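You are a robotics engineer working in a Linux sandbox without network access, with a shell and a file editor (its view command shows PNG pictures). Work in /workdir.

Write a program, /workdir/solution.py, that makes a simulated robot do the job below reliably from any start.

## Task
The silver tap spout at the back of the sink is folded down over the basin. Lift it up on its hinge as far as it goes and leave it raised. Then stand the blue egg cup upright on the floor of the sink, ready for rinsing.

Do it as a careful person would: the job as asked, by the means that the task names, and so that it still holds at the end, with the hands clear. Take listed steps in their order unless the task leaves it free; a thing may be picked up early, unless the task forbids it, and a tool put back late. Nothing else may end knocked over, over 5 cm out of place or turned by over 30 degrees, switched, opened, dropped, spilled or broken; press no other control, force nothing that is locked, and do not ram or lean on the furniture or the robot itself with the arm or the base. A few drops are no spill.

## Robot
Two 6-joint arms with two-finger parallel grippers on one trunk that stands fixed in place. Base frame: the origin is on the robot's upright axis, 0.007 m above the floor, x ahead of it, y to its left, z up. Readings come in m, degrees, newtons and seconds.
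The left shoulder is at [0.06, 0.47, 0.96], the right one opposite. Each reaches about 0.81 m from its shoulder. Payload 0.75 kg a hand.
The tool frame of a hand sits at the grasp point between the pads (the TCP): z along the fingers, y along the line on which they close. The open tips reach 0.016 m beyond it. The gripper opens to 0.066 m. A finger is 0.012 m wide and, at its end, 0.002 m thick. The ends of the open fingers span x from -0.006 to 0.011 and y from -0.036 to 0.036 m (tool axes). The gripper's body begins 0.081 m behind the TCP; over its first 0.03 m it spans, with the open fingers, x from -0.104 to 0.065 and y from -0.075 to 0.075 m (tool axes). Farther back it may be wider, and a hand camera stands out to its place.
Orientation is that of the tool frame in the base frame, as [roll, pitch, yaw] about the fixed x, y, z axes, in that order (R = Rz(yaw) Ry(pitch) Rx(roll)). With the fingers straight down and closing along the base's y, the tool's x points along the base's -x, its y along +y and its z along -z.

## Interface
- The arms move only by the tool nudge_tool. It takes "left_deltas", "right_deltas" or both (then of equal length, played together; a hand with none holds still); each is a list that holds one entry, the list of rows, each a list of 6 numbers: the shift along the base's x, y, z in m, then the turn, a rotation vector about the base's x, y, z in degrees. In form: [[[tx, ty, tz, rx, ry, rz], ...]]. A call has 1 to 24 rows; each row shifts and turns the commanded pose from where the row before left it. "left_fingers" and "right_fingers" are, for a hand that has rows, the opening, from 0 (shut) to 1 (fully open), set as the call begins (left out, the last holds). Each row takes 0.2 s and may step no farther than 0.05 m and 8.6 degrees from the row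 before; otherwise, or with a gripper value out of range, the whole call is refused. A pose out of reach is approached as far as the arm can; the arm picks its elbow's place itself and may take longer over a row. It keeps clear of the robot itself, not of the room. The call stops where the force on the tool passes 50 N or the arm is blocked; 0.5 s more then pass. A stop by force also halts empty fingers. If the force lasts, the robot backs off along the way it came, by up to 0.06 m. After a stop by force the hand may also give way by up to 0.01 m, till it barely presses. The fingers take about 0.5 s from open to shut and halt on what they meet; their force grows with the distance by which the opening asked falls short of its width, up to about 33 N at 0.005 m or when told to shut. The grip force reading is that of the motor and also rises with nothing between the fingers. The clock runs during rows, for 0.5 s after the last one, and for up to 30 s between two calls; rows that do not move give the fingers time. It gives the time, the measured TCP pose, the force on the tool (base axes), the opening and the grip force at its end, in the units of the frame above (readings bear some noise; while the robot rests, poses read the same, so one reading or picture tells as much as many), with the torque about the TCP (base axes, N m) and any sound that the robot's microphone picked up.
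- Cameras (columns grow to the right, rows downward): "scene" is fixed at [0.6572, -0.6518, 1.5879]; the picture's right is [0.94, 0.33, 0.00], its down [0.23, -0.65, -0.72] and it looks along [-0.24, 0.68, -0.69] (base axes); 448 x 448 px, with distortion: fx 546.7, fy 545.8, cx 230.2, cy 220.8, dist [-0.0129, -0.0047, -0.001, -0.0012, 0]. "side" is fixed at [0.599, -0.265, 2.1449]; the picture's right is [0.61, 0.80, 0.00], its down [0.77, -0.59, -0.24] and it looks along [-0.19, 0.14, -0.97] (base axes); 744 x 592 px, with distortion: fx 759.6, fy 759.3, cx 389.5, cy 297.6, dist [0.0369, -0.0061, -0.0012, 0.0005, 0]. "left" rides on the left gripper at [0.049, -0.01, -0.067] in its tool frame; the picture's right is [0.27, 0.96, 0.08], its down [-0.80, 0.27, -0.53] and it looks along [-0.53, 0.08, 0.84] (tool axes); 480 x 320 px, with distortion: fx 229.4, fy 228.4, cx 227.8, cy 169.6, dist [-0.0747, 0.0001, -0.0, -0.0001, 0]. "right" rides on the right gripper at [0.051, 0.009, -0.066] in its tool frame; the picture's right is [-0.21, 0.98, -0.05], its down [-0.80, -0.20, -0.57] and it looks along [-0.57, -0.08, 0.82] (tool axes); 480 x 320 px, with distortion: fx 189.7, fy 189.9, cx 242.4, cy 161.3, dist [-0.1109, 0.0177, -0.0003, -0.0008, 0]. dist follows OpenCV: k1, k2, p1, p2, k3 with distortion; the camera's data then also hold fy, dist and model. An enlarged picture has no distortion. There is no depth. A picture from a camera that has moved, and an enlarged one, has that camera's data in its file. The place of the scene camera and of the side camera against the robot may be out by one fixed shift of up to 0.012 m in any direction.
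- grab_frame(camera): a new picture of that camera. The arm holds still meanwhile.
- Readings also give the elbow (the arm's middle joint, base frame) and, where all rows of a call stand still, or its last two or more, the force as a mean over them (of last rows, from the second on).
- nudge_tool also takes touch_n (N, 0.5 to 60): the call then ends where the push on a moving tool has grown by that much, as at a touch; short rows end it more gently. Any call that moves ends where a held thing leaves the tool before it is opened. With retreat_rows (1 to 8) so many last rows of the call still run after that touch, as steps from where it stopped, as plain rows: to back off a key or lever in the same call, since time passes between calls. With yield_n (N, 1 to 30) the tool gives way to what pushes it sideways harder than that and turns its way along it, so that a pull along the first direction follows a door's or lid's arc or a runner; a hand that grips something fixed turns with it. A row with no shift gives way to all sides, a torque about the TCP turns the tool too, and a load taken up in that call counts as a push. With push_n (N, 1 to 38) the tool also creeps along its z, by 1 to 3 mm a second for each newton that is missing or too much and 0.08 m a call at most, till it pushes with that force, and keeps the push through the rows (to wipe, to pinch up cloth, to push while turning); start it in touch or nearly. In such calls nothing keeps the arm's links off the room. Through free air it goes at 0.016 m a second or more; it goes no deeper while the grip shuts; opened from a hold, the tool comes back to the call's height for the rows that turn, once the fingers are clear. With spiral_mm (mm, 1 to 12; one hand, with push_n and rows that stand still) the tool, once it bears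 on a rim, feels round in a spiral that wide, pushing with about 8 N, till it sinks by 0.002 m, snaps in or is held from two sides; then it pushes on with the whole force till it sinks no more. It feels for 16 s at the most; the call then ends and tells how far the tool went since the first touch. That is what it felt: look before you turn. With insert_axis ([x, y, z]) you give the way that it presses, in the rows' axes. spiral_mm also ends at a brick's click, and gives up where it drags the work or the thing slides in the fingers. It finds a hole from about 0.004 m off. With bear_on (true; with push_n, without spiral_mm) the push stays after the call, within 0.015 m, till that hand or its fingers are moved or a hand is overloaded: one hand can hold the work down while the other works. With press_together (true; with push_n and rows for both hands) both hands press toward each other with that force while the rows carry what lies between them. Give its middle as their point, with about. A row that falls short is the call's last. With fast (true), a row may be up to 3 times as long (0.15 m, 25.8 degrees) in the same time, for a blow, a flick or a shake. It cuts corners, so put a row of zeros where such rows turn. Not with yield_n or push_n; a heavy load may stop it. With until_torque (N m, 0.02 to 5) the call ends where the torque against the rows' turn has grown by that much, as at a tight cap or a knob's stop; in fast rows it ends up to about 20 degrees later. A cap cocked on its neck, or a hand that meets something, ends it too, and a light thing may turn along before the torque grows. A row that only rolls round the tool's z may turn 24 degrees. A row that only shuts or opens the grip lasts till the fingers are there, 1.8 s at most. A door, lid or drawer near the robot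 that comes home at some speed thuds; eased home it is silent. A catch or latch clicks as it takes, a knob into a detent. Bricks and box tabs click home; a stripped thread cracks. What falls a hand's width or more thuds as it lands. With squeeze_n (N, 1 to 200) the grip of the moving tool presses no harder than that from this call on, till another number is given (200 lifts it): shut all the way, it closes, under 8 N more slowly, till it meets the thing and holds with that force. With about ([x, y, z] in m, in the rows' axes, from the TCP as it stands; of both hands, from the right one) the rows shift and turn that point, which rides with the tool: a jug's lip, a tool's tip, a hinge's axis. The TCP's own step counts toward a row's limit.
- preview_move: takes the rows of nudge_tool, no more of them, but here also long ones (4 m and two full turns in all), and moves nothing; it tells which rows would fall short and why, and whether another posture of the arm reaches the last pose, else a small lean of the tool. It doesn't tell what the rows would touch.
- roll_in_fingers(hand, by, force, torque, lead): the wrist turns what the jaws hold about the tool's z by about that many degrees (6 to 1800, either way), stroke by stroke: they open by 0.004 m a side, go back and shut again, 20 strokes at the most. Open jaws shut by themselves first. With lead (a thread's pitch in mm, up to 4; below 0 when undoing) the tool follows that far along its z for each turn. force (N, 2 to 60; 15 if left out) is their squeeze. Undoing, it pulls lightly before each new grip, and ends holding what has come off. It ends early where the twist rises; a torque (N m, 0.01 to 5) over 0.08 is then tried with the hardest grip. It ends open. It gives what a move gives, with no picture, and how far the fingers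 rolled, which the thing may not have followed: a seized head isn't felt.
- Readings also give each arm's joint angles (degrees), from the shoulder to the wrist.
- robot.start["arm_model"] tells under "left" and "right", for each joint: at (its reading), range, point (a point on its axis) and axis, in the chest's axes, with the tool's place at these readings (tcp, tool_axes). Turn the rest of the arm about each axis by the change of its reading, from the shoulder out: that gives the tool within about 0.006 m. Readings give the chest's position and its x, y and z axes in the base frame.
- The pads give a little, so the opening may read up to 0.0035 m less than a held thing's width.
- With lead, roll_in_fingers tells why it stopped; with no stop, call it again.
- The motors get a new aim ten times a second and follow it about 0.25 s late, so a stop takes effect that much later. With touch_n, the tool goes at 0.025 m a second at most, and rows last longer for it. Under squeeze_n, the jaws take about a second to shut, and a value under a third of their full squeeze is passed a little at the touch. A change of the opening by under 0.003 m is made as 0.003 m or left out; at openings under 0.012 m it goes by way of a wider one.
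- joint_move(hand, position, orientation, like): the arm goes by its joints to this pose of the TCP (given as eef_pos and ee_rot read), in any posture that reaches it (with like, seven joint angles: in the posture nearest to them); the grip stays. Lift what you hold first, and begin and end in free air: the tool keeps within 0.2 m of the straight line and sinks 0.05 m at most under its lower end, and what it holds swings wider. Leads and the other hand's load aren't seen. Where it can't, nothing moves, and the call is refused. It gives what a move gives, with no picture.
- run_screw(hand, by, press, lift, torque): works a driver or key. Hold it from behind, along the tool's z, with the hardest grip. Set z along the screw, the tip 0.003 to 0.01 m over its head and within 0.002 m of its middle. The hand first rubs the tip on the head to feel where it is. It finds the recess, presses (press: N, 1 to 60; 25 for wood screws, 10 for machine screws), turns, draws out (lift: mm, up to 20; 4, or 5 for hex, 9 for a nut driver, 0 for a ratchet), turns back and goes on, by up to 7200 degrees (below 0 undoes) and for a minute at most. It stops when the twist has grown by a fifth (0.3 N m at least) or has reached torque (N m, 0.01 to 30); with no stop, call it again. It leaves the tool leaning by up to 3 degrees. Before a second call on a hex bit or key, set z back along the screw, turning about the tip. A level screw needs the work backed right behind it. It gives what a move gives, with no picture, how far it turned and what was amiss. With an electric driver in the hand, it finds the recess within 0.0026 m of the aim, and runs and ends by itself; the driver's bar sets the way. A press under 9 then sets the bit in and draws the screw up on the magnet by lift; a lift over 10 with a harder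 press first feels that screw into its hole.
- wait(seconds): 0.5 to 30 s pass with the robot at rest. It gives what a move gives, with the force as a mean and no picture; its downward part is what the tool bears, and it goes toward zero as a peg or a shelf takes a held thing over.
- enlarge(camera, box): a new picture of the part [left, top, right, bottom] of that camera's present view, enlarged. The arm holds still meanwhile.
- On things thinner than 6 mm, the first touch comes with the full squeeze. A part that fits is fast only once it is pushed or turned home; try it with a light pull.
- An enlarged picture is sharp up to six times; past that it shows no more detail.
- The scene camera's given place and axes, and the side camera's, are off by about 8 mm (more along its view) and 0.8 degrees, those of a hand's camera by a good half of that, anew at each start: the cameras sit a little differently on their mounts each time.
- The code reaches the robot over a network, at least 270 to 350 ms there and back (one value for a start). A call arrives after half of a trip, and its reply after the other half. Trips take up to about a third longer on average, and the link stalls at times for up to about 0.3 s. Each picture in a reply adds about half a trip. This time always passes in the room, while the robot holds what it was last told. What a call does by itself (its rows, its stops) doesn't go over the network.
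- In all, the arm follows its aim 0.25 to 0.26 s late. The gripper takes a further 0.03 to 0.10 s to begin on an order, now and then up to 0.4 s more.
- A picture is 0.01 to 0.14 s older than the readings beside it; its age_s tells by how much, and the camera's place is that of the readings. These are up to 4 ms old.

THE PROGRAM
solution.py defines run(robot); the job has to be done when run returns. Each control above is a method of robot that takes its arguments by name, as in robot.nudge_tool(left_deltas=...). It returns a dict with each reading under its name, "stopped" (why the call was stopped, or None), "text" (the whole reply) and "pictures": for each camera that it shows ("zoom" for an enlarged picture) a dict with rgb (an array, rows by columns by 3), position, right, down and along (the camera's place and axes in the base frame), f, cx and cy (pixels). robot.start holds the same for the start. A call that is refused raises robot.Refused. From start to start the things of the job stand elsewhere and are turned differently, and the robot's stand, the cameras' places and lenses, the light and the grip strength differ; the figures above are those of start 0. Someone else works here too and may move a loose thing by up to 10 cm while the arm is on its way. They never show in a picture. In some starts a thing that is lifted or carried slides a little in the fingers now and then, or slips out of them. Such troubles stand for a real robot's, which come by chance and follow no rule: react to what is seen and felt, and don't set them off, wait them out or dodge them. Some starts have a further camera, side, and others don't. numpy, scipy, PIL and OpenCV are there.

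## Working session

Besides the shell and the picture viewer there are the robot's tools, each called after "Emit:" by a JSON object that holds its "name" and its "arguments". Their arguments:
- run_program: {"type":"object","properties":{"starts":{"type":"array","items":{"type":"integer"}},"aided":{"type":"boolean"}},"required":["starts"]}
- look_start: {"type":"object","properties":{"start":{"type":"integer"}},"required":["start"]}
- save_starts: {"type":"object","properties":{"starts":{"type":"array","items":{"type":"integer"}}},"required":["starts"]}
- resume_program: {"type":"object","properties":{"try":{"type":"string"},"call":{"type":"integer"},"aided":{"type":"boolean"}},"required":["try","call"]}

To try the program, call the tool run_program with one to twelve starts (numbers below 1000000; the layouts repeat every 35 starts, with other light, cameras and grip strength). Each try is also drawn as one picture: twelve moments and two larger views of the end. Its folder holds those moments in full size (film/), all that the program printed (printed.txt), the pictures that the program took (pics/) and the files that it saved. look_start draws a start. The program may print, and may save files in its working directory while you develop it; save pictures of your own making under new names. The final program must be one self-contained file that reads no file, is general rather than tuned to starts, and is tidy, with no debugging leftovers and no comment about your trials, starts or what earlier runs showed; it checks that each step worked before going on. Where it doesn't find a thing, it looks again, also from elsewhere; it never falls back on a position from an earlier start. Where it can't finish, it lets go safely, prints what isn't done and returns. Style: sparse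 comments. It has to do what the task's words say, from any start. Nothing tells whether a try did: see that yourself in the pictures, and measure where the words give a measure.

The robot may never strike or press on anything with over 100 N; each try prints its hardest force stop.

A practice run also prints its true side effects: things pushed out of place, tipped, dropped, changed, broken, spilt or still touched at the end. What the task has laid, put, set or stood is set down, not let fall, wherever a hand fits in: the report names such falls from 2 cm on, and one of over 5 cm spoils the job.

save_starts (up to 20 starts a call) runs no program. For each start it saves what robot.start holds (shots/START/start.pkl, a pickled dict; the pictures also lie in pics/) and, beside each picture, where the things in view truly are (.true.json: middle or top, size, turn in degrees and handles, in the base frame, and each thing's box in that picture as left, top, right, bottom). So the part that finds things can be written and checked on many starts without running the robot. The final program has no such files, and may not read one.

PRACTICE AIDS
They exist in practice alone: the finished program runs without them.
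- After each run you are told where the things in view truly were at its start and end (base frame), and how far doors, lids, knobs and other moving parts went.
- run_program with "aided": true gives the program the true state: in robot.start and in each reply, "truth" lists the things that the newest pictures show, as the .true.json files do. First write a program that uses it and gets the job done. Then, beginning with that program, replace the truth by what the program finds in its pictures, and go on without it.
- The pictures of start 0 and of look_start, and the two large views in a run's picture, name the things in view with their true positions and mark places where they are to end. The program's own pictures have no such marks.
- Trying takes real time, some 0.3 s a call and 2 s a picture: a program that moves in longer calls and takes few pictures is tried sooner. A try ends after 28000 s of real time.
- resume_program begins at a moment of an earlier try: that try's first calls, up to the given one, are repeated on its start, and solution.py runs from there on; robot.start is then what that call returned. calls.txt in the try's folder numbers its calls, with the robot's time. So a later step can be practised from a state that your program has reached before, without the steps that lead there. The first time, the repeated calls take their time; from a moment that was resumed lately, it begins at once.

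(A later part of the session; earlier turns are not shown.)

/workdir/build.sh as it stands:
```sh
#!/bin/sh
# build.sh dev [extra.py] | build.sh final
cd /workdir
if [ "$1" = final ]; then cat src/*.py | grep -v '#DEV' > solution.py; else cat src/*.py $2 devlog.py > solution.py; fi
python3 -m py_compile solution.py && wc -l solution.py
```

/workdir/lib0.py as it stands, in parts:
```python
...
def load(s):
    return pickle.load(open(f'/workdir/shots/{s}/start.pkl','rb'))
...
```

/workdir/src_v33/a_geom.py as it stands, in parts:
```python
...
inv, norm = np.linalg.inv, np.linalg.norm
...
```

Emit:
{"name": "resume_program", "arguments": {"try": "027_start104", "call": 35}}

```text
start 104: the program ran to its end; ended at 62 s after 0 calls; force stops 1, the hardest at 50 N; side effects: tap spout is still touched; picture: runs/030_start104/film.png
truly, at the start (base frame, m): tap spout middle [0.639, -0.093, 0.896], turned to 52.0 degrees (shut 0.0, open 52.0); egg cup middle [0.305, 0.1, 0.903], turned 135.0 degrees; sink top [0.513, -0.075, 0.756], turned -84.0 degrees; right igniter button middle [0.386, 0.307, 0.869], slid to -0.0 (shut 0.0, open 0.003); right hob knob middle [0.365, 0.341, 0.869], turned to 0.0 degrees (shut 0.0, open 150.0); sink plug middle [0.524, -0.078, 0.765], turned -109.0 degrees; plug chain middle [0.596, -0.124, 0.78]; hand shower middle [0.661, 0.075, 0.924], turned -84.0 degrees; tap knob middle [0.737, -0.154, 0.899], turned to -0.0 degrees (shut 0.0, open 90.0); pan support middle [0.506, 0.443, 0.894], turned -84.0 degrees; cutlery drawer middle [0.461, -0.092, 0.675], slid to 0.0 (shut 0.0, open 0.31)
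truly, at the end (base frame, m): tap spout middle [0.674, -0.089, 0.97], turned to -0.0 degrees (shut 0.0, open 52.0); egg cup middle [0.305, 0.1, 0.903], turned 135.0 degrees; sink top [0.513, -0.075, 0.756], turned -84.0 degrees; tap knob middle [0.737, -0.154, 0.899], turned to -0.0 degrees (shut 0.0, open 90.0); hand shower middle [0.661, 0.075, 0.924], turned -84.0 degrees; shower valve knob middle [0.714, 0.022, 0.896], turned to 0.0 degrees (shut 0.0, open 90.0); plug chain middle [0.596, -0.124, 0.78]; sink plug middle [0.524, -0.078, 0.765], turned -109.0 degrees; left hob knob middle [0.346, 0.515, 0.869], turned to 0.0 degrees (shut 0.0, open 150.0); left igniter button middle [0.361, 0.552, 0.869], slid to -0.0 (shut 0.0, open 0.003); right hob knob middle [0.365, 0.341, 0.869], turned to 0.0 degrees (shut 0.0, open 150.0); cutlery drawer middle [0.461, -0.092, 0.675], slid to 0.0 (shut 0.0, open 0.31); wire clip middle [0.449, 0.501, 0.866], turned -84.0 degrees; right igniter button middle [0.386, 0.307, 0.869], slid to -0.0 (shut 0.0, open 0.003); pan support middle [0.506, 0.443, 0.894], turned -84.0 degrees
truly, parts that move: tap spout turns from 0 (shut) to 52 (open) degrees: 52 at the start, -0 to 52 on the way, -0 at the end; right igniter button slides from 0 (shut) to 3 (open) mm: -0 at the start, -0 to -0 on the way, -0 at the end; right hob knob turns from 0 (shut) to 150 (open) degrees: 0 at the start, 0 to 0 on the way, 0 at the end; tap knob turns from 0 (shut) to 90 (open) degrees: -0 at the start, -0 to -0 on the way, -0 at the end; cutlery drawer slides from 0 (shut) to 310 (open) mm: 0 at the start, 0 to 0 on the way, 0 at the end; left hob knob turns from 0 (shut) to 150 (open) degrees: 0 at the start, 0 to 0 on the way, 0 at the end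; left igniter button slides from 0 (shut) to 3 (open) mm: -0 at the start, -0 to -0 on the way, -0 at the end; shower valve knob turns from 0 (shut) to 90 (open) degrees: 0 at the start, 0 to 0 on the way, 0 at the end
{'clock': 61.8, 'stopped': 'stopped in row 2 (right hand): the force on the tool passed its limit at 50 N (the readings are from after the stop); the commanded pose is now the measured one', 'right_eef_pos': [0.6075, -0.0768, 0.9965], 'right_ft_force': [-4.7, -1.4, 0.7], 'right_grip_width': 0.0133}
{'stopped': 'stopped in row 2 (right hand): the force on the tool passed its limit at 50 N (the readings are from after the stop); the commanded pose is now the measured one', 'stops so far': '1, the hardest at 50 N', 'stopped in row 2 (right hand)': 'the force on the tool passed its limit at 50 N (the readings are from after the stop); the commanded pose is now the measured one'}
```

```bash
cd /workdir && ./build.sh final && md5sum solution.py; grep -i "arc\|swing" runs/028_start104/notes.txt | cut -c1-160 | head -30
```

```text
1258 solution.py
3453fdc47010aef7d5a39ae9439db84d  solution.py
[20]   arc -0.6 f 2 [ 14.7  13.9 -10.2] 0.0123 155.4 -0.3 
[21]   arc 1.0 f 1 [ 10.6  13.1 -12.4] 0.0119 156.4 0.0 
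[22]   arc 2.7 f 3 [  8.4  13.8 -14.1] 0.0126 157.0 0.5 
[23]   arc 4.8 f 4 [ -8.7  -4.6 -12.8] 0.0126 156.9 0.2 
[24]   arc 7.8 f 6 [-14.   -6.9 -11.7] 0.0119 157.9 0.1 
[25]   arc 14.2 f 6 [-20.9 -11.8  -6.3] 0.0112 159.8 0.2 
[26]   arc 20.3 f 5 [ -3.    0.2 -11.3] 0.0119 158.3 0.1 
[27]   arc 25.1 f 3 [-5.5 -2.1 -9.2] 0.0123 157.7 0.1 
[28]   arc 29.5 f 3 [-4.3 -1.7 -9.6] 0.0123 157.2 0.0 
[29]   arc 33.7 f 3 [-4.5 -1.7 -9.9] 0.0123 157.4 -0.2 
[30]   arc 38.2 f 2 [-16.2 -13.8   0.3] 0.0123 158.4 -0.2 
[31]   arc 42.9 f 2 [-17.8 -14.4   0.6] 0.0123 159.0 -0.4 
[32]   arc 44.9 f 2 [-18.1 -15.9   0.4] 0.0119 159.3 -0.4 
[33]   arc 45.7 f 1 [-19.  -15.8   1.1] 0.0119 158.0 -0.4 
[34]   arc 46.6 f 1 [-18.8 -15.3   0.4] 0.0119 157.8 -0.4 
[35]   arc 47.4 f 2 [-22.3 -18.7   1.3] 0.0123 158.0 -0.3 
[36]   arc 47.5 f 2 [-31.4 -24.    0.8] 0.0129 157.4 -0.0 
[37]   arc 47.6 f 4 [-20.4  -9.2   0.7] 0.0129 157.5 -0.0 
[38]   arc 47.6 f 7 [-36.7 -24.8  -4.6] 0.0129 157.6 0.0 
```

```bash
cd /workdir && ./build.sh final && md5sum solution.py solution_final_027.py
```

```text
1258 solution.py
3453fdc47010aef7d5a39ae9439db84d  solution.py
3453fdc47010aef7d5a39ae9439db84d  solution_final_027.py
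```

Emit:
{"name": "run_program", "arguments": {"starts": [112,113,114,115,116,117,118,119,120,121,122,123]}}

```text
start 112: the program ran to its end; ended at 140 s after 83 calls; force stops 0; side effects: none; picture: runs/031_start112/film.png
truly, at the start (base frame, m): tap spout middle [0.653, -0.201, 0.898], turned to 52.0 degrees (shut 0.0, open 52.0); egg cup middle [0.366, 0.061, 0.903], turned -78.0 degrees; sink top [0.53, -0.167, 0.758], turned -91.0 degrees; right igniter button middle [0.453, 0.228, 0.871], slid to -0.0 (shut 0.0, open 0.003); right hob knob middle [0.436, 0.264, 0.871], turned to 0.0 degrees (shut 0.0, open 150.0); hand shower middle [0.696, -0.037, 0.925], turned -91.0 degrees
truly, at the end (base frame, m): tap spout middle [0.688, -0.202, 0.972], turned to 0.0 degrees (shut 0.0, open 52.0); egg cup middle [0.535, -0.104, 0.787], turned -71.0 degrees; sink top [0.53, -0.167, 0.758], turned -91.0 degrees; left hob knob middle [0.439, 0.439, 0.871], turned to 0.0 degrees (shut 0.0, open 150.0); left igniter button middle [0.458, 0.474, 0.871], slid to -0.0 (shut 0.0, open 0.003); right hob knob middle [0.436, 0.264, 0.871], turned to 0.0 degrees (shut 0.0, open 150.0); wire clip middle [0.54, 0.411, 0.867], turned -91.0 degrees; right igniter button middle [0.453, 0.228, 0.871], slid to -0.0 (shut 0.0, open 0.003)
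truly, parts that move: tap spout turns from 0 (shut) to 52 (open) degrees: 52 at the start, -0 to 52 on the way, 0 at the end; right igniter button slides from 0 (shut) to 3 (open) mm: -0 at the start, -0 to -0 on the way, -0 at the end; right hob knob turns from 0 (shut) to 150 (open) degrees: 0 at the start, 0 to 0 on the way, 0 at the end; left hob knob turns from 0 (shut) to 150 (open) degrees: 0 at the start, 0 to 0 on the way, 0 at the end; left igniter button slides from 0 (shut) to 3 (open) mm: -0 at the start, -0 to -0 on the way, -0 at the end; cutlery drawer slides from 0 (shut) to 310 (open) mm: 0 at the start, 0 to 0 on the way, 0 at the end; shower valve knob turns from 0 (shut) to 90 (open) degrees: 0 at the start, 0 to 0 on the way, 0 at the end; tap knob turns from 0 (shut) to 90 (open) degrees: -0 at the start, -0 to -0 on the way, -0 at the end
Done: the spout is raised and the egg cup stands in the sink.

start 113: the program ran to its end; ended at 138 s after 86 calls; force stops 0; side effects: none; picture: runs/031_start113/film.png
truly, at the start (base frame, m): tap spout middle [0.727, -0.206, 0.887], turned to 52.0 degrees (shut 0.0, open 52.0); egg cup middle [0.424, 0.067, 0.892], turned -25.0 degrees; sink top [0.604, -0.173, 0.747], turned -90.0 degrees; right igniter button middle [0.522, 0.22, 0.859], slid to -0.0 (shut 0.0, open 0.003); right hob knob middle [0.504, 0.256, 0.86], turned to 0.0 degrees (shut 0.0, open 150.0); sink plug middle [0.615, -0.179, 0.755], turned -115.0 degrees
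truly, at the end (base frame, m): tap spout middle [0.763, -0.206, 0.961], turned to 0.0 degrees (shut 0.0, open 52.0); egg cup middle [0.612, -0.108, 0.776], turned -41.0 degrees; sink top [0.604, -0.173, 0.747], turned -90.0 degrees; left hob knob middle [0.505, 0.431, 0.86], turned to 0.0 degrees (shut 0.0, open 150.0)
truly, parts that move: tap spout turns from 0 (shut) to 52 (open) degrees: 52 at the start, -0 to 52 on the way, 0 at the end; right igniter button slides from 0 (shut) to 3 (open) mm: -0 at the start, -0 to -0 on the way, -0 at the end; right hob knob turns from 0 (shut) to 150 (open) degrees: 0 at the start, 0 to 0 on the way, 0 at the end; left hob knob turns from 0 (shut) to 150 (open) degrees: 0 at the start, 0 to 0 on the way, 0 at the end; cutlery drawer slides from 0 (shut) to 310 (open) mm: 0 at the start, 0 to 0 on the way, 0 at the end; tap knob turns from 0 (shut) to 90 (open) degrees: -0 at the start, -0 to -0 on the way, -0 at the end; shower valve knob turns from 0 (shut) to 90 (open) degrees: 0 at the start, 0 to 0 on the way, 0 at the end; upper sink cupboard door turns from 0 (shut) to 100 (open) degrees: 0 at the start, 0 to 0 on the way, 0 at the end
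Done: the spout is raised and the egg cup stands in the sink.

start 114: the program ran to its end; ended at 144 s after 86 calls; force stops 0; side effects: none; picture: runs/031_start114/film.png
truly, at the start (base frame, m): tap spout middle [0.668, -0.118, 0.891], turned to 52.0 degrees (shut 0.0, open 52.0); egg cup middle [0.353, 0.11, 0.897], turned 0.0 degrees; sink top [0.543, -0.094, 0.751], turned -86.0 degrees; right igniter button middle [0.433, 0.292, 0.864], slid to -0.0 (shut 0.0, open 0.003); right hob knob middle [0.412, 0.327, 0.864], turned to 0.0 degrees (shut 0.0, open 150.0); sink plug middle [0.555, -0.099, 0.76], turned -111.0 degrees; plug chain middle [0.624, -0.147, 0.775]; hand shower middle [0.698, 0.049, 0.919], turned -86.0 degrees
truly, at the end (base frame, m): tap spout middle [0.703, -0.116, 0.965], turned to 0.0 degrees (shut 0.0, open 52.0); egg cup middle [0.546, -0.015, 0.781], turned -6.0 degrees; sink top [0.543, -0.094, 0.751], turned -86.0 degrees; left hob knob middle [0.401, 0.501, 0.864], turned to 0.0 degrees (shut 0.0, open 150.0); left igniter button middle [0.417, 0.538, 0.864], slid to -0.0 (shut 0.0, open 0.003); right hob knob middle [0.412, 0.327, 0.864], turned to 0.0 degrees (shut 0.0, open 150.0); right igniter button middle [0.433, 0.292, 0.864], slid to -0.0 (shut 0.0, open 0.003); wire clip middle [0.504, 0.483, 0.861], turned -86.0 degrees; pan support middle [0.557, 0.423, 0.889], turned -86.0 degrees
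truly, parts that move: tap spout turns from 0 (shut) to 52 (open) degrees: 52 at the start, -0 to 52 on the way, 0 at the end; right igniter button slides from 0 (shut) to 3 (open) mm: -0 at the start, -0 to -0 on the way, -0 at the end; right hob knob turns from 0 (shut) to 150 (open) degrees: 0 at the start, 0 to 0 on the way, 0 at the end; left hob knob turns from 0 (shut) to 150 (open) degrees: 0 at the start, 0 to 0 on the way, 0 at the end; left igniter button slides from 0 (shut) to 3 (open) mm: -0 at the start, -0 to -0 on the way, -0 at the end; cutlery drawer slides from 0 (shut) to 310 (open) mm: 0 at the start, 0 to 0 on the way, 0 at the end; tap knob turns from 0 (shut) to 90 (open) degrees: -0 at the start, -0 to -0 on the way, -0 at the end; shower valve knob turns from 0 (shut) to 90 (open) degrees: 0 at the start, 0 to 0 on the way, 0 at the end
Done: the spout is raised and the egg cup stands in the sink.

start 115: the program ran to its end; ended at 146 s after 87 calls; force stops 0; side effects: none; picture: runs/031_start115/film.png
truly, at the start (base frame, m): tap spout middle [0.66, -0.134, 0.888], turned to 52.0 degrees (shut 0.0, open 52.0); egg cup middle [0.373, 0.122, 0.894], turned 58.0 degrees; sink top [0.536, -0.105, 0.748], turned -89.0 degrees; right igniter button middle [0.44, 0.285, 0.861], slid to -0.0 (shut 0.0, open 0.003); right hob knob middle [0.421, 0.32, 0.861], turned to 0.0 degrees (shut 0.0, open 150.0); sink plug middle [0.547, -0.11, 0.756], turned -114.0 degrees; hand shower middle [0.695, 0.032, 0.915], turned -89.0 degrees; plug chain middle [0.615, -0.161, 0.772]; cutlery drawer middle [0.482, -0.118, 0.667], slid to 0.0 (shut 0.0, open 0.31)
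truly, at the end (base frame, m): tap spout middle [0.695, -0.133, 0.962], turned to 0.0 degrees (shut 0.0, open 52.0); egg cup middle [0.555, -0.039, 0.778], turned 21.0 degrees; sink top [0.536, -0.105, 0.748], turned -89.0 degrees; left hob knob middle [0.416, 0.495, 0.861], turned to 0.0 degrees (shut 0.0, open 150.0); left igniter button middle [0.433, 0.531, 0.861], slid to -0.0 (shut 0.0, open 0.003); right hob knob middle [0.421, 0.32, 0.861], turned to 0.0 degrees (shut 0.0, open 150.0); right igniter button middle [0.44, 0.285, 0.861], slid to -0.0 (shut 0.0, open 0.003); pan support middle [0.569, 0.412, 0.886], turned -89.0 degrees
truly, parts that move: tap spout turns from 0 (shut) to 52 (open) degrees: 52 at the start, -0 to 52 on the way, 0 at the end; right igniter button slides from 0 (shut) to 3 (open) mm: -0 at the start, -0 to -0 on the way, -0 at the end; right hob knob turns from 0 (shut) to 150 (open) degrees: 0 at the start, 0 to 0 on the way, 0 at the end; cutlery drawer slides from 0 (shut) to 310 (open) mm: 0 at the start, 0 to 0 on the way, 0 at the end; left hob knob turns from 0 (shut) to 150 (open) degrees: 0 at the start, 0 to 0 on the way, 0 at the end; left igniter button slides from 0 (shut) to 3 (open) mm: -0 at the start, -0 to -0 on the way, -0 at the end; tap knob turns from 0 (shut) to 90 (open) degrees: -0 at the start, -0 to -0 on the way, -0 at the end; shower valve knob turns from 0 (shut) to 90 (open) degrees: 0 at the start, 0 to 0 on the way, 0 at the end
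Done: the spout is raised and the egg cup stands in the sink.

start 116: the program ran to its end; ended at 139 s after 84 calls; force stops 0; side effects: none; picture: runs/031_start116/film.png
truly, at the start (base frame, m): tap spout middle [0.679, -0.134, 0.893], turned to 52.0 degrees (shut 0.0, open 52.0); egg cup middle [0.401, 0.124, 0.898], turned 61.0 degrees; sink top [0.555, -0.104, 0.753], turned -89.0 degrees; right igniter button middle [0.462, 0.287, 0.866], slid to -0.0 (shut 0.0, open 0.003); right hob knob middle [0.443, 0.322, 0.866], turned to 0.0 degrees (shut 0.0, open 150.0); sink plug middle [0.566, -0.109, 0.762], turned -114.0 degrees
truly, at the end (base frame, m): tap spout middle [0.714, -0.133, 0.968], turned to 0.0 degrees (shut 0.0, open 52.0); egg cup middle [0.557, -0.044, 0.782], turned 63.0 degrees; sink top [0.555, -0.104, 0.753], turned -89.0 degrees; left hob knob middle [0.44, 0.497, 0.866], turned to 0.0 degrees (shut 0.0, open 150.0); left igniter button middle [0.457, 0.533, 0.866], slid to -0.0 (shut 0.0, open 0.003); right hob knob middle [0.443, 0.322, 0.866], turned to 0.0 degrees (shut 0.0, open 150.0); right igniter button middle [0.462, 0.287, 0.866], slid to -0.0 (shut 0.0, open 0.003); wire clip middle [0.541, 0.474, 0.863], turned -89.0 degrees
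truly, parts that move: tap spout turns from 0 (shut) to 52 (open) degrees: 52 at the start, -0 to 52 on the way, 0 at the end; right igniter button slides from 0 (shut) to 3 (open) mm: -0 at the start, -0 to -0 on the way, -0 at the end; right hob knob turns from 0 (shut) to 150 (open) degrees: 0 at the start, 0 to 0 on the way, 0 at the end; left hob knob turns from 0 (shut) to 150 (open) degrees: 0 at the start, 0 to 0 on the way, 0 at the end; left igniter button slides from 0 (shut) to 3 (open) mm: -0 at the start, -0 to -0 on the way, -0 at the end; cutlery drawer slides from 0 (shut) to 310 (open) mm: 0 at the start, 0 to 0 on the way, 0 at the end; tap knob turns from 0 (shut) to 90 (open) degrees: -0 at the start, -0 to -0 on the way, -0 at the end; shower valve knob turns from 0 (shut) to 90 (open) degrees: 0 at the start, 0 to 0 on the way, 0 at the end
Done: the spout is raised and the egg cup stands in the sink.

start 117: the program ran to its end; ended at 158 s after 89 calls; force stops 0; side effects: none; picture: runs/031_start117/film.png
truly, at the start (base frame, m): tap spout middle [0.655, -0.133, 0.902], turned to 52.0 degrees (shut 0.0, open 52.0); egg cup middle [0.373, 0.103, 0.908], turned 91.0 degrees; sink top [0.529, -0.113, 0.762], turned -85.0 degrees; right igniter button middle [0.407, 0.271, 0.875], slid to -0.0 (shut 0.0, open 0.003); right hob knob middle [0.386, 0.304, 0.875], turned to 0.0 degrees (shut 0.0, open 150.0); sink plug middle [0.541, -0.117, 0.77], turned -110.0 degrees; hand shower middle [0.679, 0.035, 0.929], turned -85.0 degrees; plug chain middle [0.616, -0.156, 0.786]; cutlery drawer middle [0.477, -0.129, 0.681], slid to 0.0 (shut 0.0, open 0.31)
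truly, at the end (base frame, m): tap spout middle [0.69, -0.129, 0.976], turned to 0.0 degrees (shut 0.0, open 52.0); egg cup middle [0.525, -0.054, 0.792], turned 54.0 degrees; sink top [0.529, -0.113, 0.762], turned -85.0 degrees; left hob knob middle [0.37, 0.479, 0.875], turned to 0.0 degrees (shut 0.0, open 150.0); left igniter button middle [0.385, 0.516, 0.875], slid to -0.0 (shut 0.0, open 0.003); right hob knob middle [0.386, 0.304, 0.875], turned to 0.0 degrees (shut 0.0, open 150.0); wire clip middle [0.473, 0.463, 0.871], turned -85.0 degrees; right igniter button middle [0.407, 0.271, 0.875], slid to -0.0 (shut 0.0, open 0.003); pan support middle [0.528, 0.405, 0.9], turned -85.0 degrees
truly, parts that move: tap spout turns from 0 (shut) to 52 (open) degrees: 52 at the start, -0 to 52 on the way, 0 at the end; right igniter button slides from 0 (shut) to 3 (open) mm: -0 at the start, -0 to -0 on the way, -0 at the end; right hob knob turns from 0 (shut) to 150 (open) degrees: 0 at the start, 0 to 0 on the way, 0 at the end; cutlery drawer slides from 0 (shut) to 310 (open) mm: 0 at the start, 0 to 0 on the way, 0 at the end; left hob knob turns from 0 (shut) to 150 (open) degrees: 0 at the start, 0 to 0 on the way, 0 at the end; left igniter button slides from 0 (shut) to 3 (open) mm: -0 at the start, -0 to -0 on the way, -0 at the end; tap knob turns from 0 (shut) to 90 (open) degrees: -0 at the start, -0 to -0 on the way, -0 at the end; shower valve knob turns from 0 (shut) to 90 (open) degrees: 0 at the start, 0 to 0 on the way, 0 at the end
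Done: the spout is raised and the egg cup stands in the sink.

start 118: the program ran to its end; ended at 140 s after 85 calls; force stops 0; side effects: none; picture: runs/031_start118/film.png
truly, at the start (base frame, m): tap spout middle [0.651, -0.143, 0.903], turned to 52.0 degrees (shut 0.0, open 52.0); egg cup middle [0.369, 0.133, 0.911], turned 128.0 degrees; sink top [0.528, -0.114, 0.763], turned -89.0 degrees; right igniter button middle [0.435, 0.278, 0.876], slid to -0.0 (shut 0.0, open 0.003); right hob knob middle [0.416, 0.313, 0.876], turned to 0.0 degrees (shut 0.0, open 150.0); sink plug middle [0.539, -0.119, 0.772], turned -114.0 degrees; hand shower middle [0.688, 0.022, 0.931], turned -89.0 degrees; plug chain middle [0.606, -0.17, 0.787]
truly, at the end (base frame, m): tap spout middle [0.687, -0.143, 0.977], turned to 0.0 degrees (shut 0.0, open 52.0); egg cup middle [0.549, -0.033, 0.795], turned 127.0 degrees; sink top [0.528, -0.114, 0.763], turned -89.0 degrees; left hob knob middle [0.413, 0.488, 0.876], turned to 0.0 degrees (shut 0.0, open 150.0); left igniter button middle [0.431, 0.523, 0.876], slid to -0.0 (shut 0.0, open 0.003); right hob knob middle [0.416, 0.313, 0.876], turned to 0.0 degrees (shut 0.0, open 150.0); right igniter button middle [0.435, 0.278, 0.876], slid to -0.0 (shut 0.0, open 0.003); wire clip middle [0.515, 0.465, 0.873], turned -89.0 degrees; pan support middle [0.566, 0.403, 0.901], turned -89.0 degrees
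truly, parts that move: tap spout turns from 0 (shut) to 52 (open) degrees: 52 at the start, -0 to 52 on the way, 0 at the end; right igniter button slides from 0 (shut) to 3 (open) mm: -0 at the start, -0 to -0 on the way, -0 at the end; right hob knob turns from 0 (shut) to 150 (open) degrees: 0 at the start, 0 to 0 on the way, 0 at the end; left hob knob turns from 0 (shut) to 150 (open) degrees: 0 at the start, 0 to 0 on the way, 0 at the end; left igniter button slides from 0 (shut) to 3 (open) mm: -0 at the start, -0 to -0 on the way, -0 at the end; cutlery drawer slides from 0 (shut) to 310 (open) mm: 0 at the start, 0 to 0 on the way, 0 at the end; shower valve knob turns from 0 (shut) to 90 (open) degrees: 0 at the start, 0 to 0 on the way, 0 at the end; tap knob turns from 0 (shut) to 90 (open) degrees: -0 at the start, -0 to -0 on the way, -0 at the end
Done: the spout is raised and the egg cup stands in the sink.

start 119: the program ran to its end; ended at 136 s after 82 calls; force stops 0; side effects: none; picture: runs/031_start119/film.png
truly, at the start (base frame, m): tap spout middle [0.598, -0.35, 0.885], turned to 52.0 degrees (shut 0.0, open 52.0); egg cup middle [0.354, -0.056, 0.891], turned 91.0 degrees; sink top [0.479, -0.306, 0.745], turned -95.0 degrees; left igniter button middle [0.454, 0.338, 0.858], slid to -0.0 (shut 0.0, open 0.003); left hob knob middle [0.432, 0.304, 0.858], turned to 0.0 degrees (shut 0.0, open 150.0); draining board middle [0.603, 0.581, 0.866], turned -95.0 degrees; wire clip middle [0.531, 0.27, 0.854], turned -95.0 degrees; pan support middle [0.574, 0.203, 0.883], turned -95.0 degrees; right hob knob middle [0.416, 0.13, 0.858], turned to 0.0 degrees (shut 0.0, open 150.0); right igniter button middle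 [0.43, 0.093, 0.858], slid to -0.0 (shut 0.0, open 0.003)
truly, at the end (base frame, m): tap spout middle [0.633, -0.353, 0.959], turned to 0.0 degrees (shut 0.0, open 52.0); egg cup middle [0.492, -0.247, 0.775], turned 121.0 degrees; sink top [0.479, -0.306, 0.745], turned -95.0 degrees; left hob knob middle [0.432, 0.304, 0.858], turned to 0.0 degrees (shut 0.0, open 150.0); left igniter button middle [0.454, 0.338, 0.858], slid to -0.0 (shut 0.0, open 0.003)
truly, parts that move: tap spout turns from 0 (shut) to 52 (open) degrees: 52 at the start, -0 to 52 on the way, 0 at the end; left igniter button slides from 0 (shut) to 3 (open) mm: -0 at the start, -0 to -0 on the way, -0 at the end; left hob knob turns from 0 (shut) to 150 (open) degrees: 0 at the start, 0 to 0 on the way, 0 at the end; right hob knob turns from 0 (shut) to 150 (open) degrees: 0 at the start, 0 to 0 on the way, 0 at the end; right igniter button slides from 0 (shut) to 3 (open) mm: -0 at the start, -0 to -0 on the way, -0 at the end; cutlery drawer slides from 0 (shut) to 310 (open) mm: 0 at the start, 0 to 0 on the way, 0 at the end; shower valve knob turns from 0 (shut) to 90 (open) degrees: 0 at the start, 0 to 0 on the way, 0 at the end; tap knob turns from 0 (shut) to 90 (open) degrees: -0 at the start, -0 to -0 on the way, -0 at the end
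Done: the spout is raised and the egg cup stands in the sink.

start 120: the program ran to its end; ended at 146 s after 89 calls; force stops 0; side effects: none; picture: runs/031_start120/film.png
truly, at the start (base frame, m): tap spout middle [0.668, -0.146, 0.894], turned to 52.0 degrees (shut 0.0, open 52.0); egg cup middle [0.345, 0.103, 0.9], turned 131.0 degrees; sink top [0.543, -0.121, 0.754], turned -87.0 degrees; right igniter button middle [0.435, 0.266, 0.867], slid to -0.0 (shut 0.0, open 0.003); right hob knob middle [0.415, 0.301, 0.867], turned to 0.0 degrees (shut 0.0, open 150.0); sink plug middle [0.554, -0.126, 0.763], turned -112.0 degrees; hand shower middle [0.698, 0.021, 0.922], turned -87.0 degrees
truly, at the end (base frame, m): tap spout middle [0.703, -0.144, 0.968], turned to 0.0 degrees (shut 0.0, open 52.0); egg cup middle [0.485, -0.103, 0.784], turned 116.0 degrees; sink top [0.543, -0.121, 0.754], turned -87.0 degrees; left hob knob middle [0.405, 0.475, 0.867], turned to 0.0 degrees (shut 0.0, open 150.0); left igniter button middle [0.421, 0.512, 0.867], slid to -0.0 (shut 0.0, open 0.003); right hob knob middle [0.415, 0.301, 0.867], turned to 0.0 degrees (shut 0.0, open 150.0); wire clip middle [0.507, 0.456, 0.864], turned -87.0 degrees; right igniter button middle [0.435, 0.266, 0.867], slid to -0.0 (shut 0.0, open 0.003); pan support middle [0.561, 0.397, 0.892], turned -87.0 degrees
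truly, parts that move: tap spout turns from 0 (shut) to 52 (open) degrees: 52 at the start, -0 to 52 on the way, 0 at the end; right igniter button slides from 0 (shut) to 3 (open) mm: -0 at the start, -0 to -0 on the way, -0 at the end; right hob knob turns from 0 (shut) to 150 (open) degrees: 0 at the start, 0 to 0 on the way, 0 at the end; left hob knob turns from 0 (shut) to 150 (open) degrees: 0 at the start, 0 to 0 on the way, 0 at the end; left igniter button slides from 0 (shut) to 3 (open) mm: -0 at the start, -0 to -0 on the way, -0 at the end; cutlery drawer slides from 0 (shut) to 310 (open) mm: 0 at the start, 0 to 0 on the way, 0 at the end; tap knob turns from 0 (shut) to 90 (open) degrees: -0 at the start, -0 to -0 on the way, -0 at the end; shower valve knob turns from 0 (shut) to 90 (open) degrees: 0 at the start, 0 to 0 on the way, 0 at the end
Done: the spout is raised and the egg cup stands in the sink.

start 121: the program ran to its end; ended at 143 s after 86 calls; force stops 0; side effects: none; picture: runs/031_start121/film.png
truly, at the start (base frame, m): tap spout middle [0.666, -0.174, 0.902], turned to 52.0 degrees (shut 0.0, open 52.0); egg cup middle [0.37, 0.103, 0.908], turned -132.0 degrees; sink top [0.545, -0.137, 0.762], turned -93.0 degrees; right igniter button middle [0.477, 0.26, 0.875], slid to -0.0 (shut 0.0, open 0.003); right hob knob middle [0.46, 0.296, 0.875], turned to 0.0 degrees (shut 0.0, open 150.0); sink plug middle [0.555, -0.142, 0.771], turned -118.0 degrees; plug chain middle [0.619, -0.198, 0.786]; cutlery drawer middle [0.49, -0.146, 0.681], slid to 0.0 (shut 0.0, open 0.31)
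truly, at the end (base frame, m): tap spout middle [0.701, -0.175, 0.977], turned to 0.0 degrees (shut 0.0, open 52.0); egg cup middle [0.571, -0.073, 0.792], turned -166.0 degrees; sink top [0.545, -0.137, 0.762], turned -93.0 degrees; left hob knob middle [0.469, 0.471, 0.875], turned to 0.0 degrees (shut 0.0, open 150.0); left igniter button middle [0.488, 0.506, 0.875], slid to -0.0 (shut 0.0, open 0.003); right hob knob middle [0.46, 0.296, 0.875], turned to 0.0 degrees (shut 0.0, open 150.0); right igniter button middle [0.477, 0.26, 0.875], slid to -0.0 (shut 0.0, open 0.003); wire clip middle [0.568, 0.442, 0.872], turned -93.0 degrees
truly, parts that move: tap spout turns from 0 (shut) to 52 (open) degrees: 52 at the start, -0 to 52 on the way, 0 at the end; right igniter button slides from 0 (shut) to 3 (open) mm: -0 at the start, -0 to -0 on the way, -0 at the end; right hob knob turns from 0 (shut) to 150 (open) degrees: 0 at the start, 0 to 0 on the way, 0 at the end; cutlery drawer slides from 0 (shut) to 310 (open) mm: 0 at the start, 0 to 0 on the way, 0 at the end; left hob knob turns from 0 (shut) to 150 (open) degrees: 0 at the start, 0 to 0 on the way, 0 at the end; left igniter button slides from 0 (shut) to 3 (open) mm: -0 at the start, -0 to -0 on the way, -0 at the end; tap knob turns from 0 (shut) to 90 (open) degrees: -0 at the start, -0 to -0 on the way, -0 at the end; shower valve knob turns from 0 (shut) to 90 (open) degrees: 0 at the start, 0 to 0 on the way, 0 at the end
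Done: the spout is raised and the egg cup stands in the sink.

start 122: the program ran to its end; ended at 143 s after 84 calls; force stops 0; side effects: none; picture: runs/031_start122/film.png
truly, at the start (base frame, m): tap spout middle [0.651, -0.173, 0.904], turned to 52.0 degrees (shut 0.0, open 52.0); egg cup middle [0.351, 0.066, 0.913], turned 49.0 degrees; sink top [0.526, -0.145, 0.764], turned -88.0 degrees; right igniter button middle [0.428, 0.245, 0.877], slid to -0.0 (shut 0.0, open 0.003); right hob knob middle [0.409, 0.28, 0.877], turned to 0.0 degrees (shut 0.0, open 150.0); sink plug middle [0.537, -0.15, 0.772], turned -113.0 degrees; plug chain middle [0.609, -0.195, 0.788]; hand shower middle [0.685, -0.007, 0.931], turned -88.0 degrees; tap knob middle [0.744, -0.241, 0.906], turned to -0.0 degrees (shut 0.0, open 90.0); cutlery drawer middle [0.473, -0.159, 0.683], slid to 0.0 (shut 0.0, open 0.31)
truly, at the end (base frame, m): tap spout middle [0.686, -0.172, 0.978], turned to 0.0 degrees (shut 0.0, open 52.0); egg cup middle [0.525, -0.084, 0.797], turned 55.0 degrees; sink top [0.526, -0.145, 0.764], turned -88.0 degrees; left hob knob middle [0.403, 0.455, 0.877], turned to 0.0 degrees (shut 0.0, open 150.0); left igniter button middle [0.42, 0.491, 0.877], slid to -0.0 (shut 0.0, open 0.003); right hob knob middle [0.409, 0.28, 0.877], turned to 0.0 degrees (shut 0.0, open 150.0); wire clip middle [0.505, 0.433, 0.873], turned -88.0 degrees; right igniter button middle [0.428, 0.245, 0.877], slid to -0.0 (shut 0.0, open 0.003); pan support middle [0.557, 0.372, 0.902], turned -88.0 degrees
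truly, parts that move: tap spout turns from 0 (shut) to 52 (open) degrees: 52 at the start, -0 to 52 on the way, 0 at the end; right igniter button slides from 0 (shut) to 3 (open) mm: -0 at the start, -0 to -0 on the way, -0 at the end; right hob knob turns from 0 (shut) to 150 (open) degrees: 0 at the start, 0 to 0 on the way, 0 at the end; tap knob turns from 0 (shut) to 90 (open) degrees: -0 at the start, -0 to -0 on the way, -0 at the end; cutlery drawer slides from 0 (shut) to 310 (open) mm: 0 at the start, 0 to 0 on the way, 0 at the end; left hob knob turns from 0 (shut) to 150 (open) degrees: 0 at the start, 0 to 0 on the way, 0 at the end; left igniter button slides from 0 (shut) to 3 (open) mm: -0 at the start, -0 to -0 on the way, -0 at the end; shower valve knob turns from 0 (shut) to 90 (open) degrees: 0 at the start, 0 to 0 on the way, 0 at the end
Done: the spout is raised and the egg cup stands in the sink.

start 123: the program ran to its end; ended at 168 s after 98 calls; force stops 0; side effects: none; picture: runs/031_start123/film.png
truly, at the start (base frame, m): tap spout middle [0.704, -0.244, 0.901], turned to 52.0 degrees (shut 0.0, open 52.0); egg cup middle [0.493, 0.064, 0.908], turned -155.0 degrees; sink top [0.586, -0.198, 0.761], turned -97.0 degrees; right igniter button middle [0.548, 0.203, 0.874], slid to -0.0 (shut 0.0, open 0.003); right hob knob middle [0.534, 0.24, 0.874], turned to 0.0 degrees (shut 0.0, open 150.0); sink plug middle [0.596, -0.204, 0.77], turned -122.0 degrees; plug chain middle [0.662, -0.256, 0.785]
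truly, at the end (base frame, m): tap spout middle [0.739, -0.248, 0.975], turned to 0.0 degrees (shut 0.0, open 52.0); egg cup middle [0.579, -0.113, 0.792], turned -146.0 degrees; sink top [0.586, -0.198, 0.761], turned -97.0 degrees
truly, parts that move: tap spout turns from 0 (shut) to 52 (open) degrees: 52 at the start, 0 to 52 on the way, 0 at the end; right igniter button slides from 0 (shut) to 3 (open) mm: -0 at the start, -0 to -0 on the way, -0 at the end; right hob knob turns from 0 (shut) to 150 (open) degrees: 0 at the start, 0 to 0 on the way, 0 at the end; cutlery drawer slides from 0 (shut) to 310 (open) mm: 0 at the start, 0 to 0 on the way, 0 at the end; shower valve knob turns from 0 (shut) to 90 (open) degrees: 0 at the start, 0 to 0 on the way, 0 at the end; tap knob turns from 0 (shut) to 90 (open) degrees: -0 at the start, -0 to -0 on the way, -0 at the end; left hob knob turns from 0 (shut) to 150 (open) degrees: 0 at the start, 0 to 0 on the way, 0 at the end; upper sink cupboard door turns from 0 (shut) to 100 (open) degrees: 0 at the start, 0 to 0 on the way, 0 at the end
Done: the spout is raised and the egg cup stands in the sink.
```

```bash
cd /workdir; ls runs/031_start120/pics | tail -14; cat runs/031_start120/pics/$(ls runs/031_start120/pics | grep zoom | grep json | tail -1) | head -c 600; md5sum solution.py runs/031_start123/solution.py
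```

```text
099_zoom.json
099_zoom.png
103_zoom.json
103_zoom.png
104_zoom.json
104_zoom.png
105_scene.json
105_scene.png
106_side.json
106_side.png
107_zoom.json
107_zoom.png
108_zoom.json
108_zoom.png
{"position": [0.5013, 0.1161, 1.7987], "right": [-0.8254, 0.5646, 0.0], "down": [0.55, 0.8041, -0.2254], "along": [-0.1273, -0.1861, -0.9743], "f": 3837.3, "cx": 788.9, "cy": 172.8, "age_s": 0.037}3453fdc47010aef7d5a39ae9439db84d  solution.py
3453fdc47010aef7d5a39ae9439db84d  runs/031_start123/solution.py
```

```bash
cd /workdir && cat > ends.py <<'E'
import glob, json, numpy as np
from PIL import Image, ImageDraw
cups = {100:[.544,-.135,.788],101:[.502,-.026,.787],102:[.54,-.142,.793],103:[.538,-.074,.781],104:[.506,-.013,.787],105:[.535,-.165,.778],
106:[.592,-.108,.788],107:[.501,-.191,.793],108:[.56,-.036,.789],109:[.579,-.128,.78],110:[.518,-.005,.784],111:[.604,-.118,.776],
112:[.535,-.104,.787],113:[.612,-.108,.776],114:[.546,-.015,.781],115:[.555,-.039,.778],116:[.557,-.044,.782],117:[.525,-.054,.792],
118:[.549,-.033,.795],119:[.492,-.247,.775],120:[.485,-.103,.784],121:[.571,-.073,.792],122:[.525,-.084,.797],123:[.579,-.113,.792]}
S = 210
out = Image.new('RGB', (6*S, 4*S))
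for i, (s, p) in enumerate(cups.items()):
    d = f'runs/{"027" if s < 112 else "031"}_start{s}/pics'
    best = None
    for j in sorted(glob.glob(d + '/*zoom.json'))[-4:]:
        if int(j.split('/')[-1][:3]) < int(sorted(glob.glob(d + '/*.json'))[-1].split('/')[-1][:3]) - 8: continue
        c = json.load(open(j)); v = np.array(p) - c['position']; z = v @ c['along']
        u, w = c['cx'] + c['f'] * (v @ c['right']) / z, c['cy'] + c['f'] * (v @ c['down']) / z
        im = Image.open(j[:-4] + 'png')
        if 15 < u < im.width - 15 and 15 < w < im.height - 15:
            score = v[2] / np.linalg.norm(v)
            if best is None or score > best[0]: best = (score, im, u, w, 0.075 * c['f'] / z)
    if best:
        _, im, u, w, r = best
        out.paste(im.crop((int(u-r), int(w-r), int(u+r), int(w+r))).resize((S, S), Image.LANCZOS), (i % 6 * S, i // 6 * S))
    ImageDraw.Draw(out).text((i % 6 * S + 4, i // 6 * S + 4), str(s), fill='yellow')
out.save('v/ends.png')
E
python ends.py
```

```text
(no output)
```

View /workdir/v/ends.png

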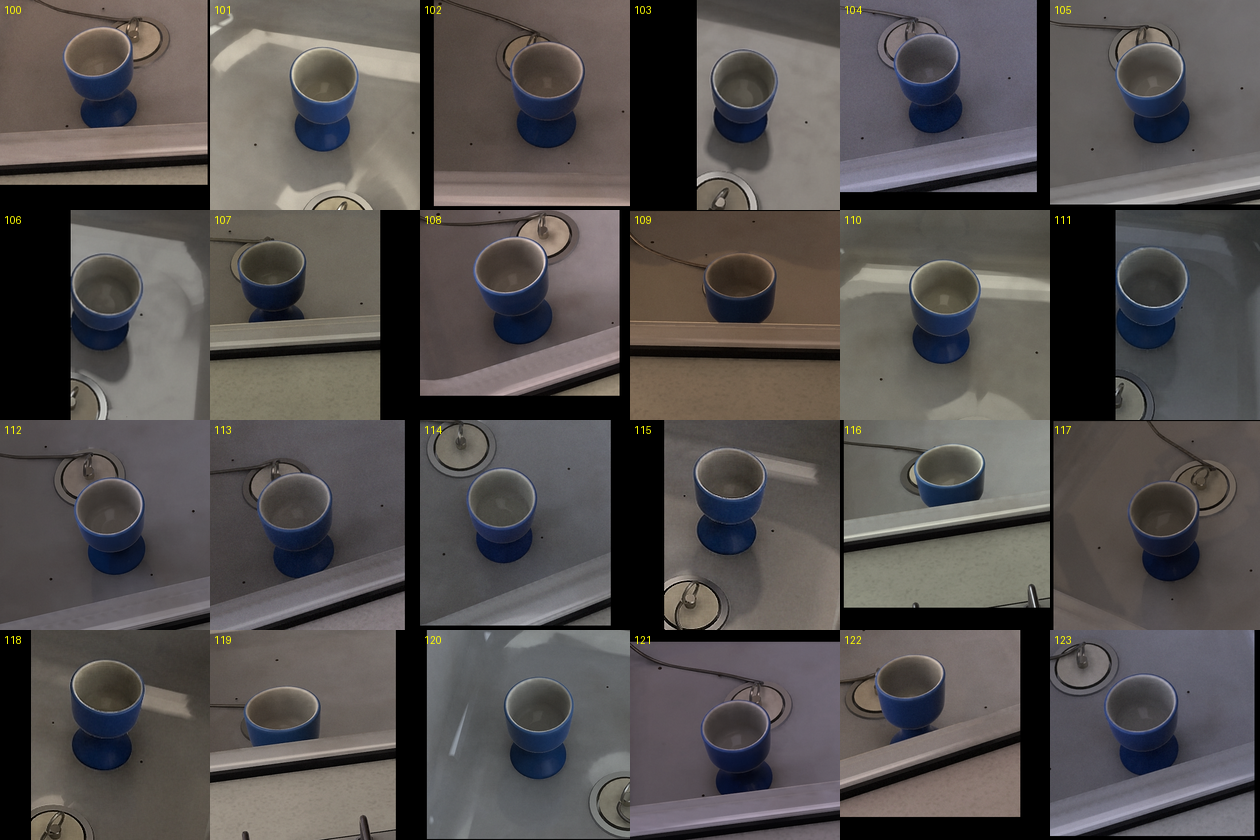

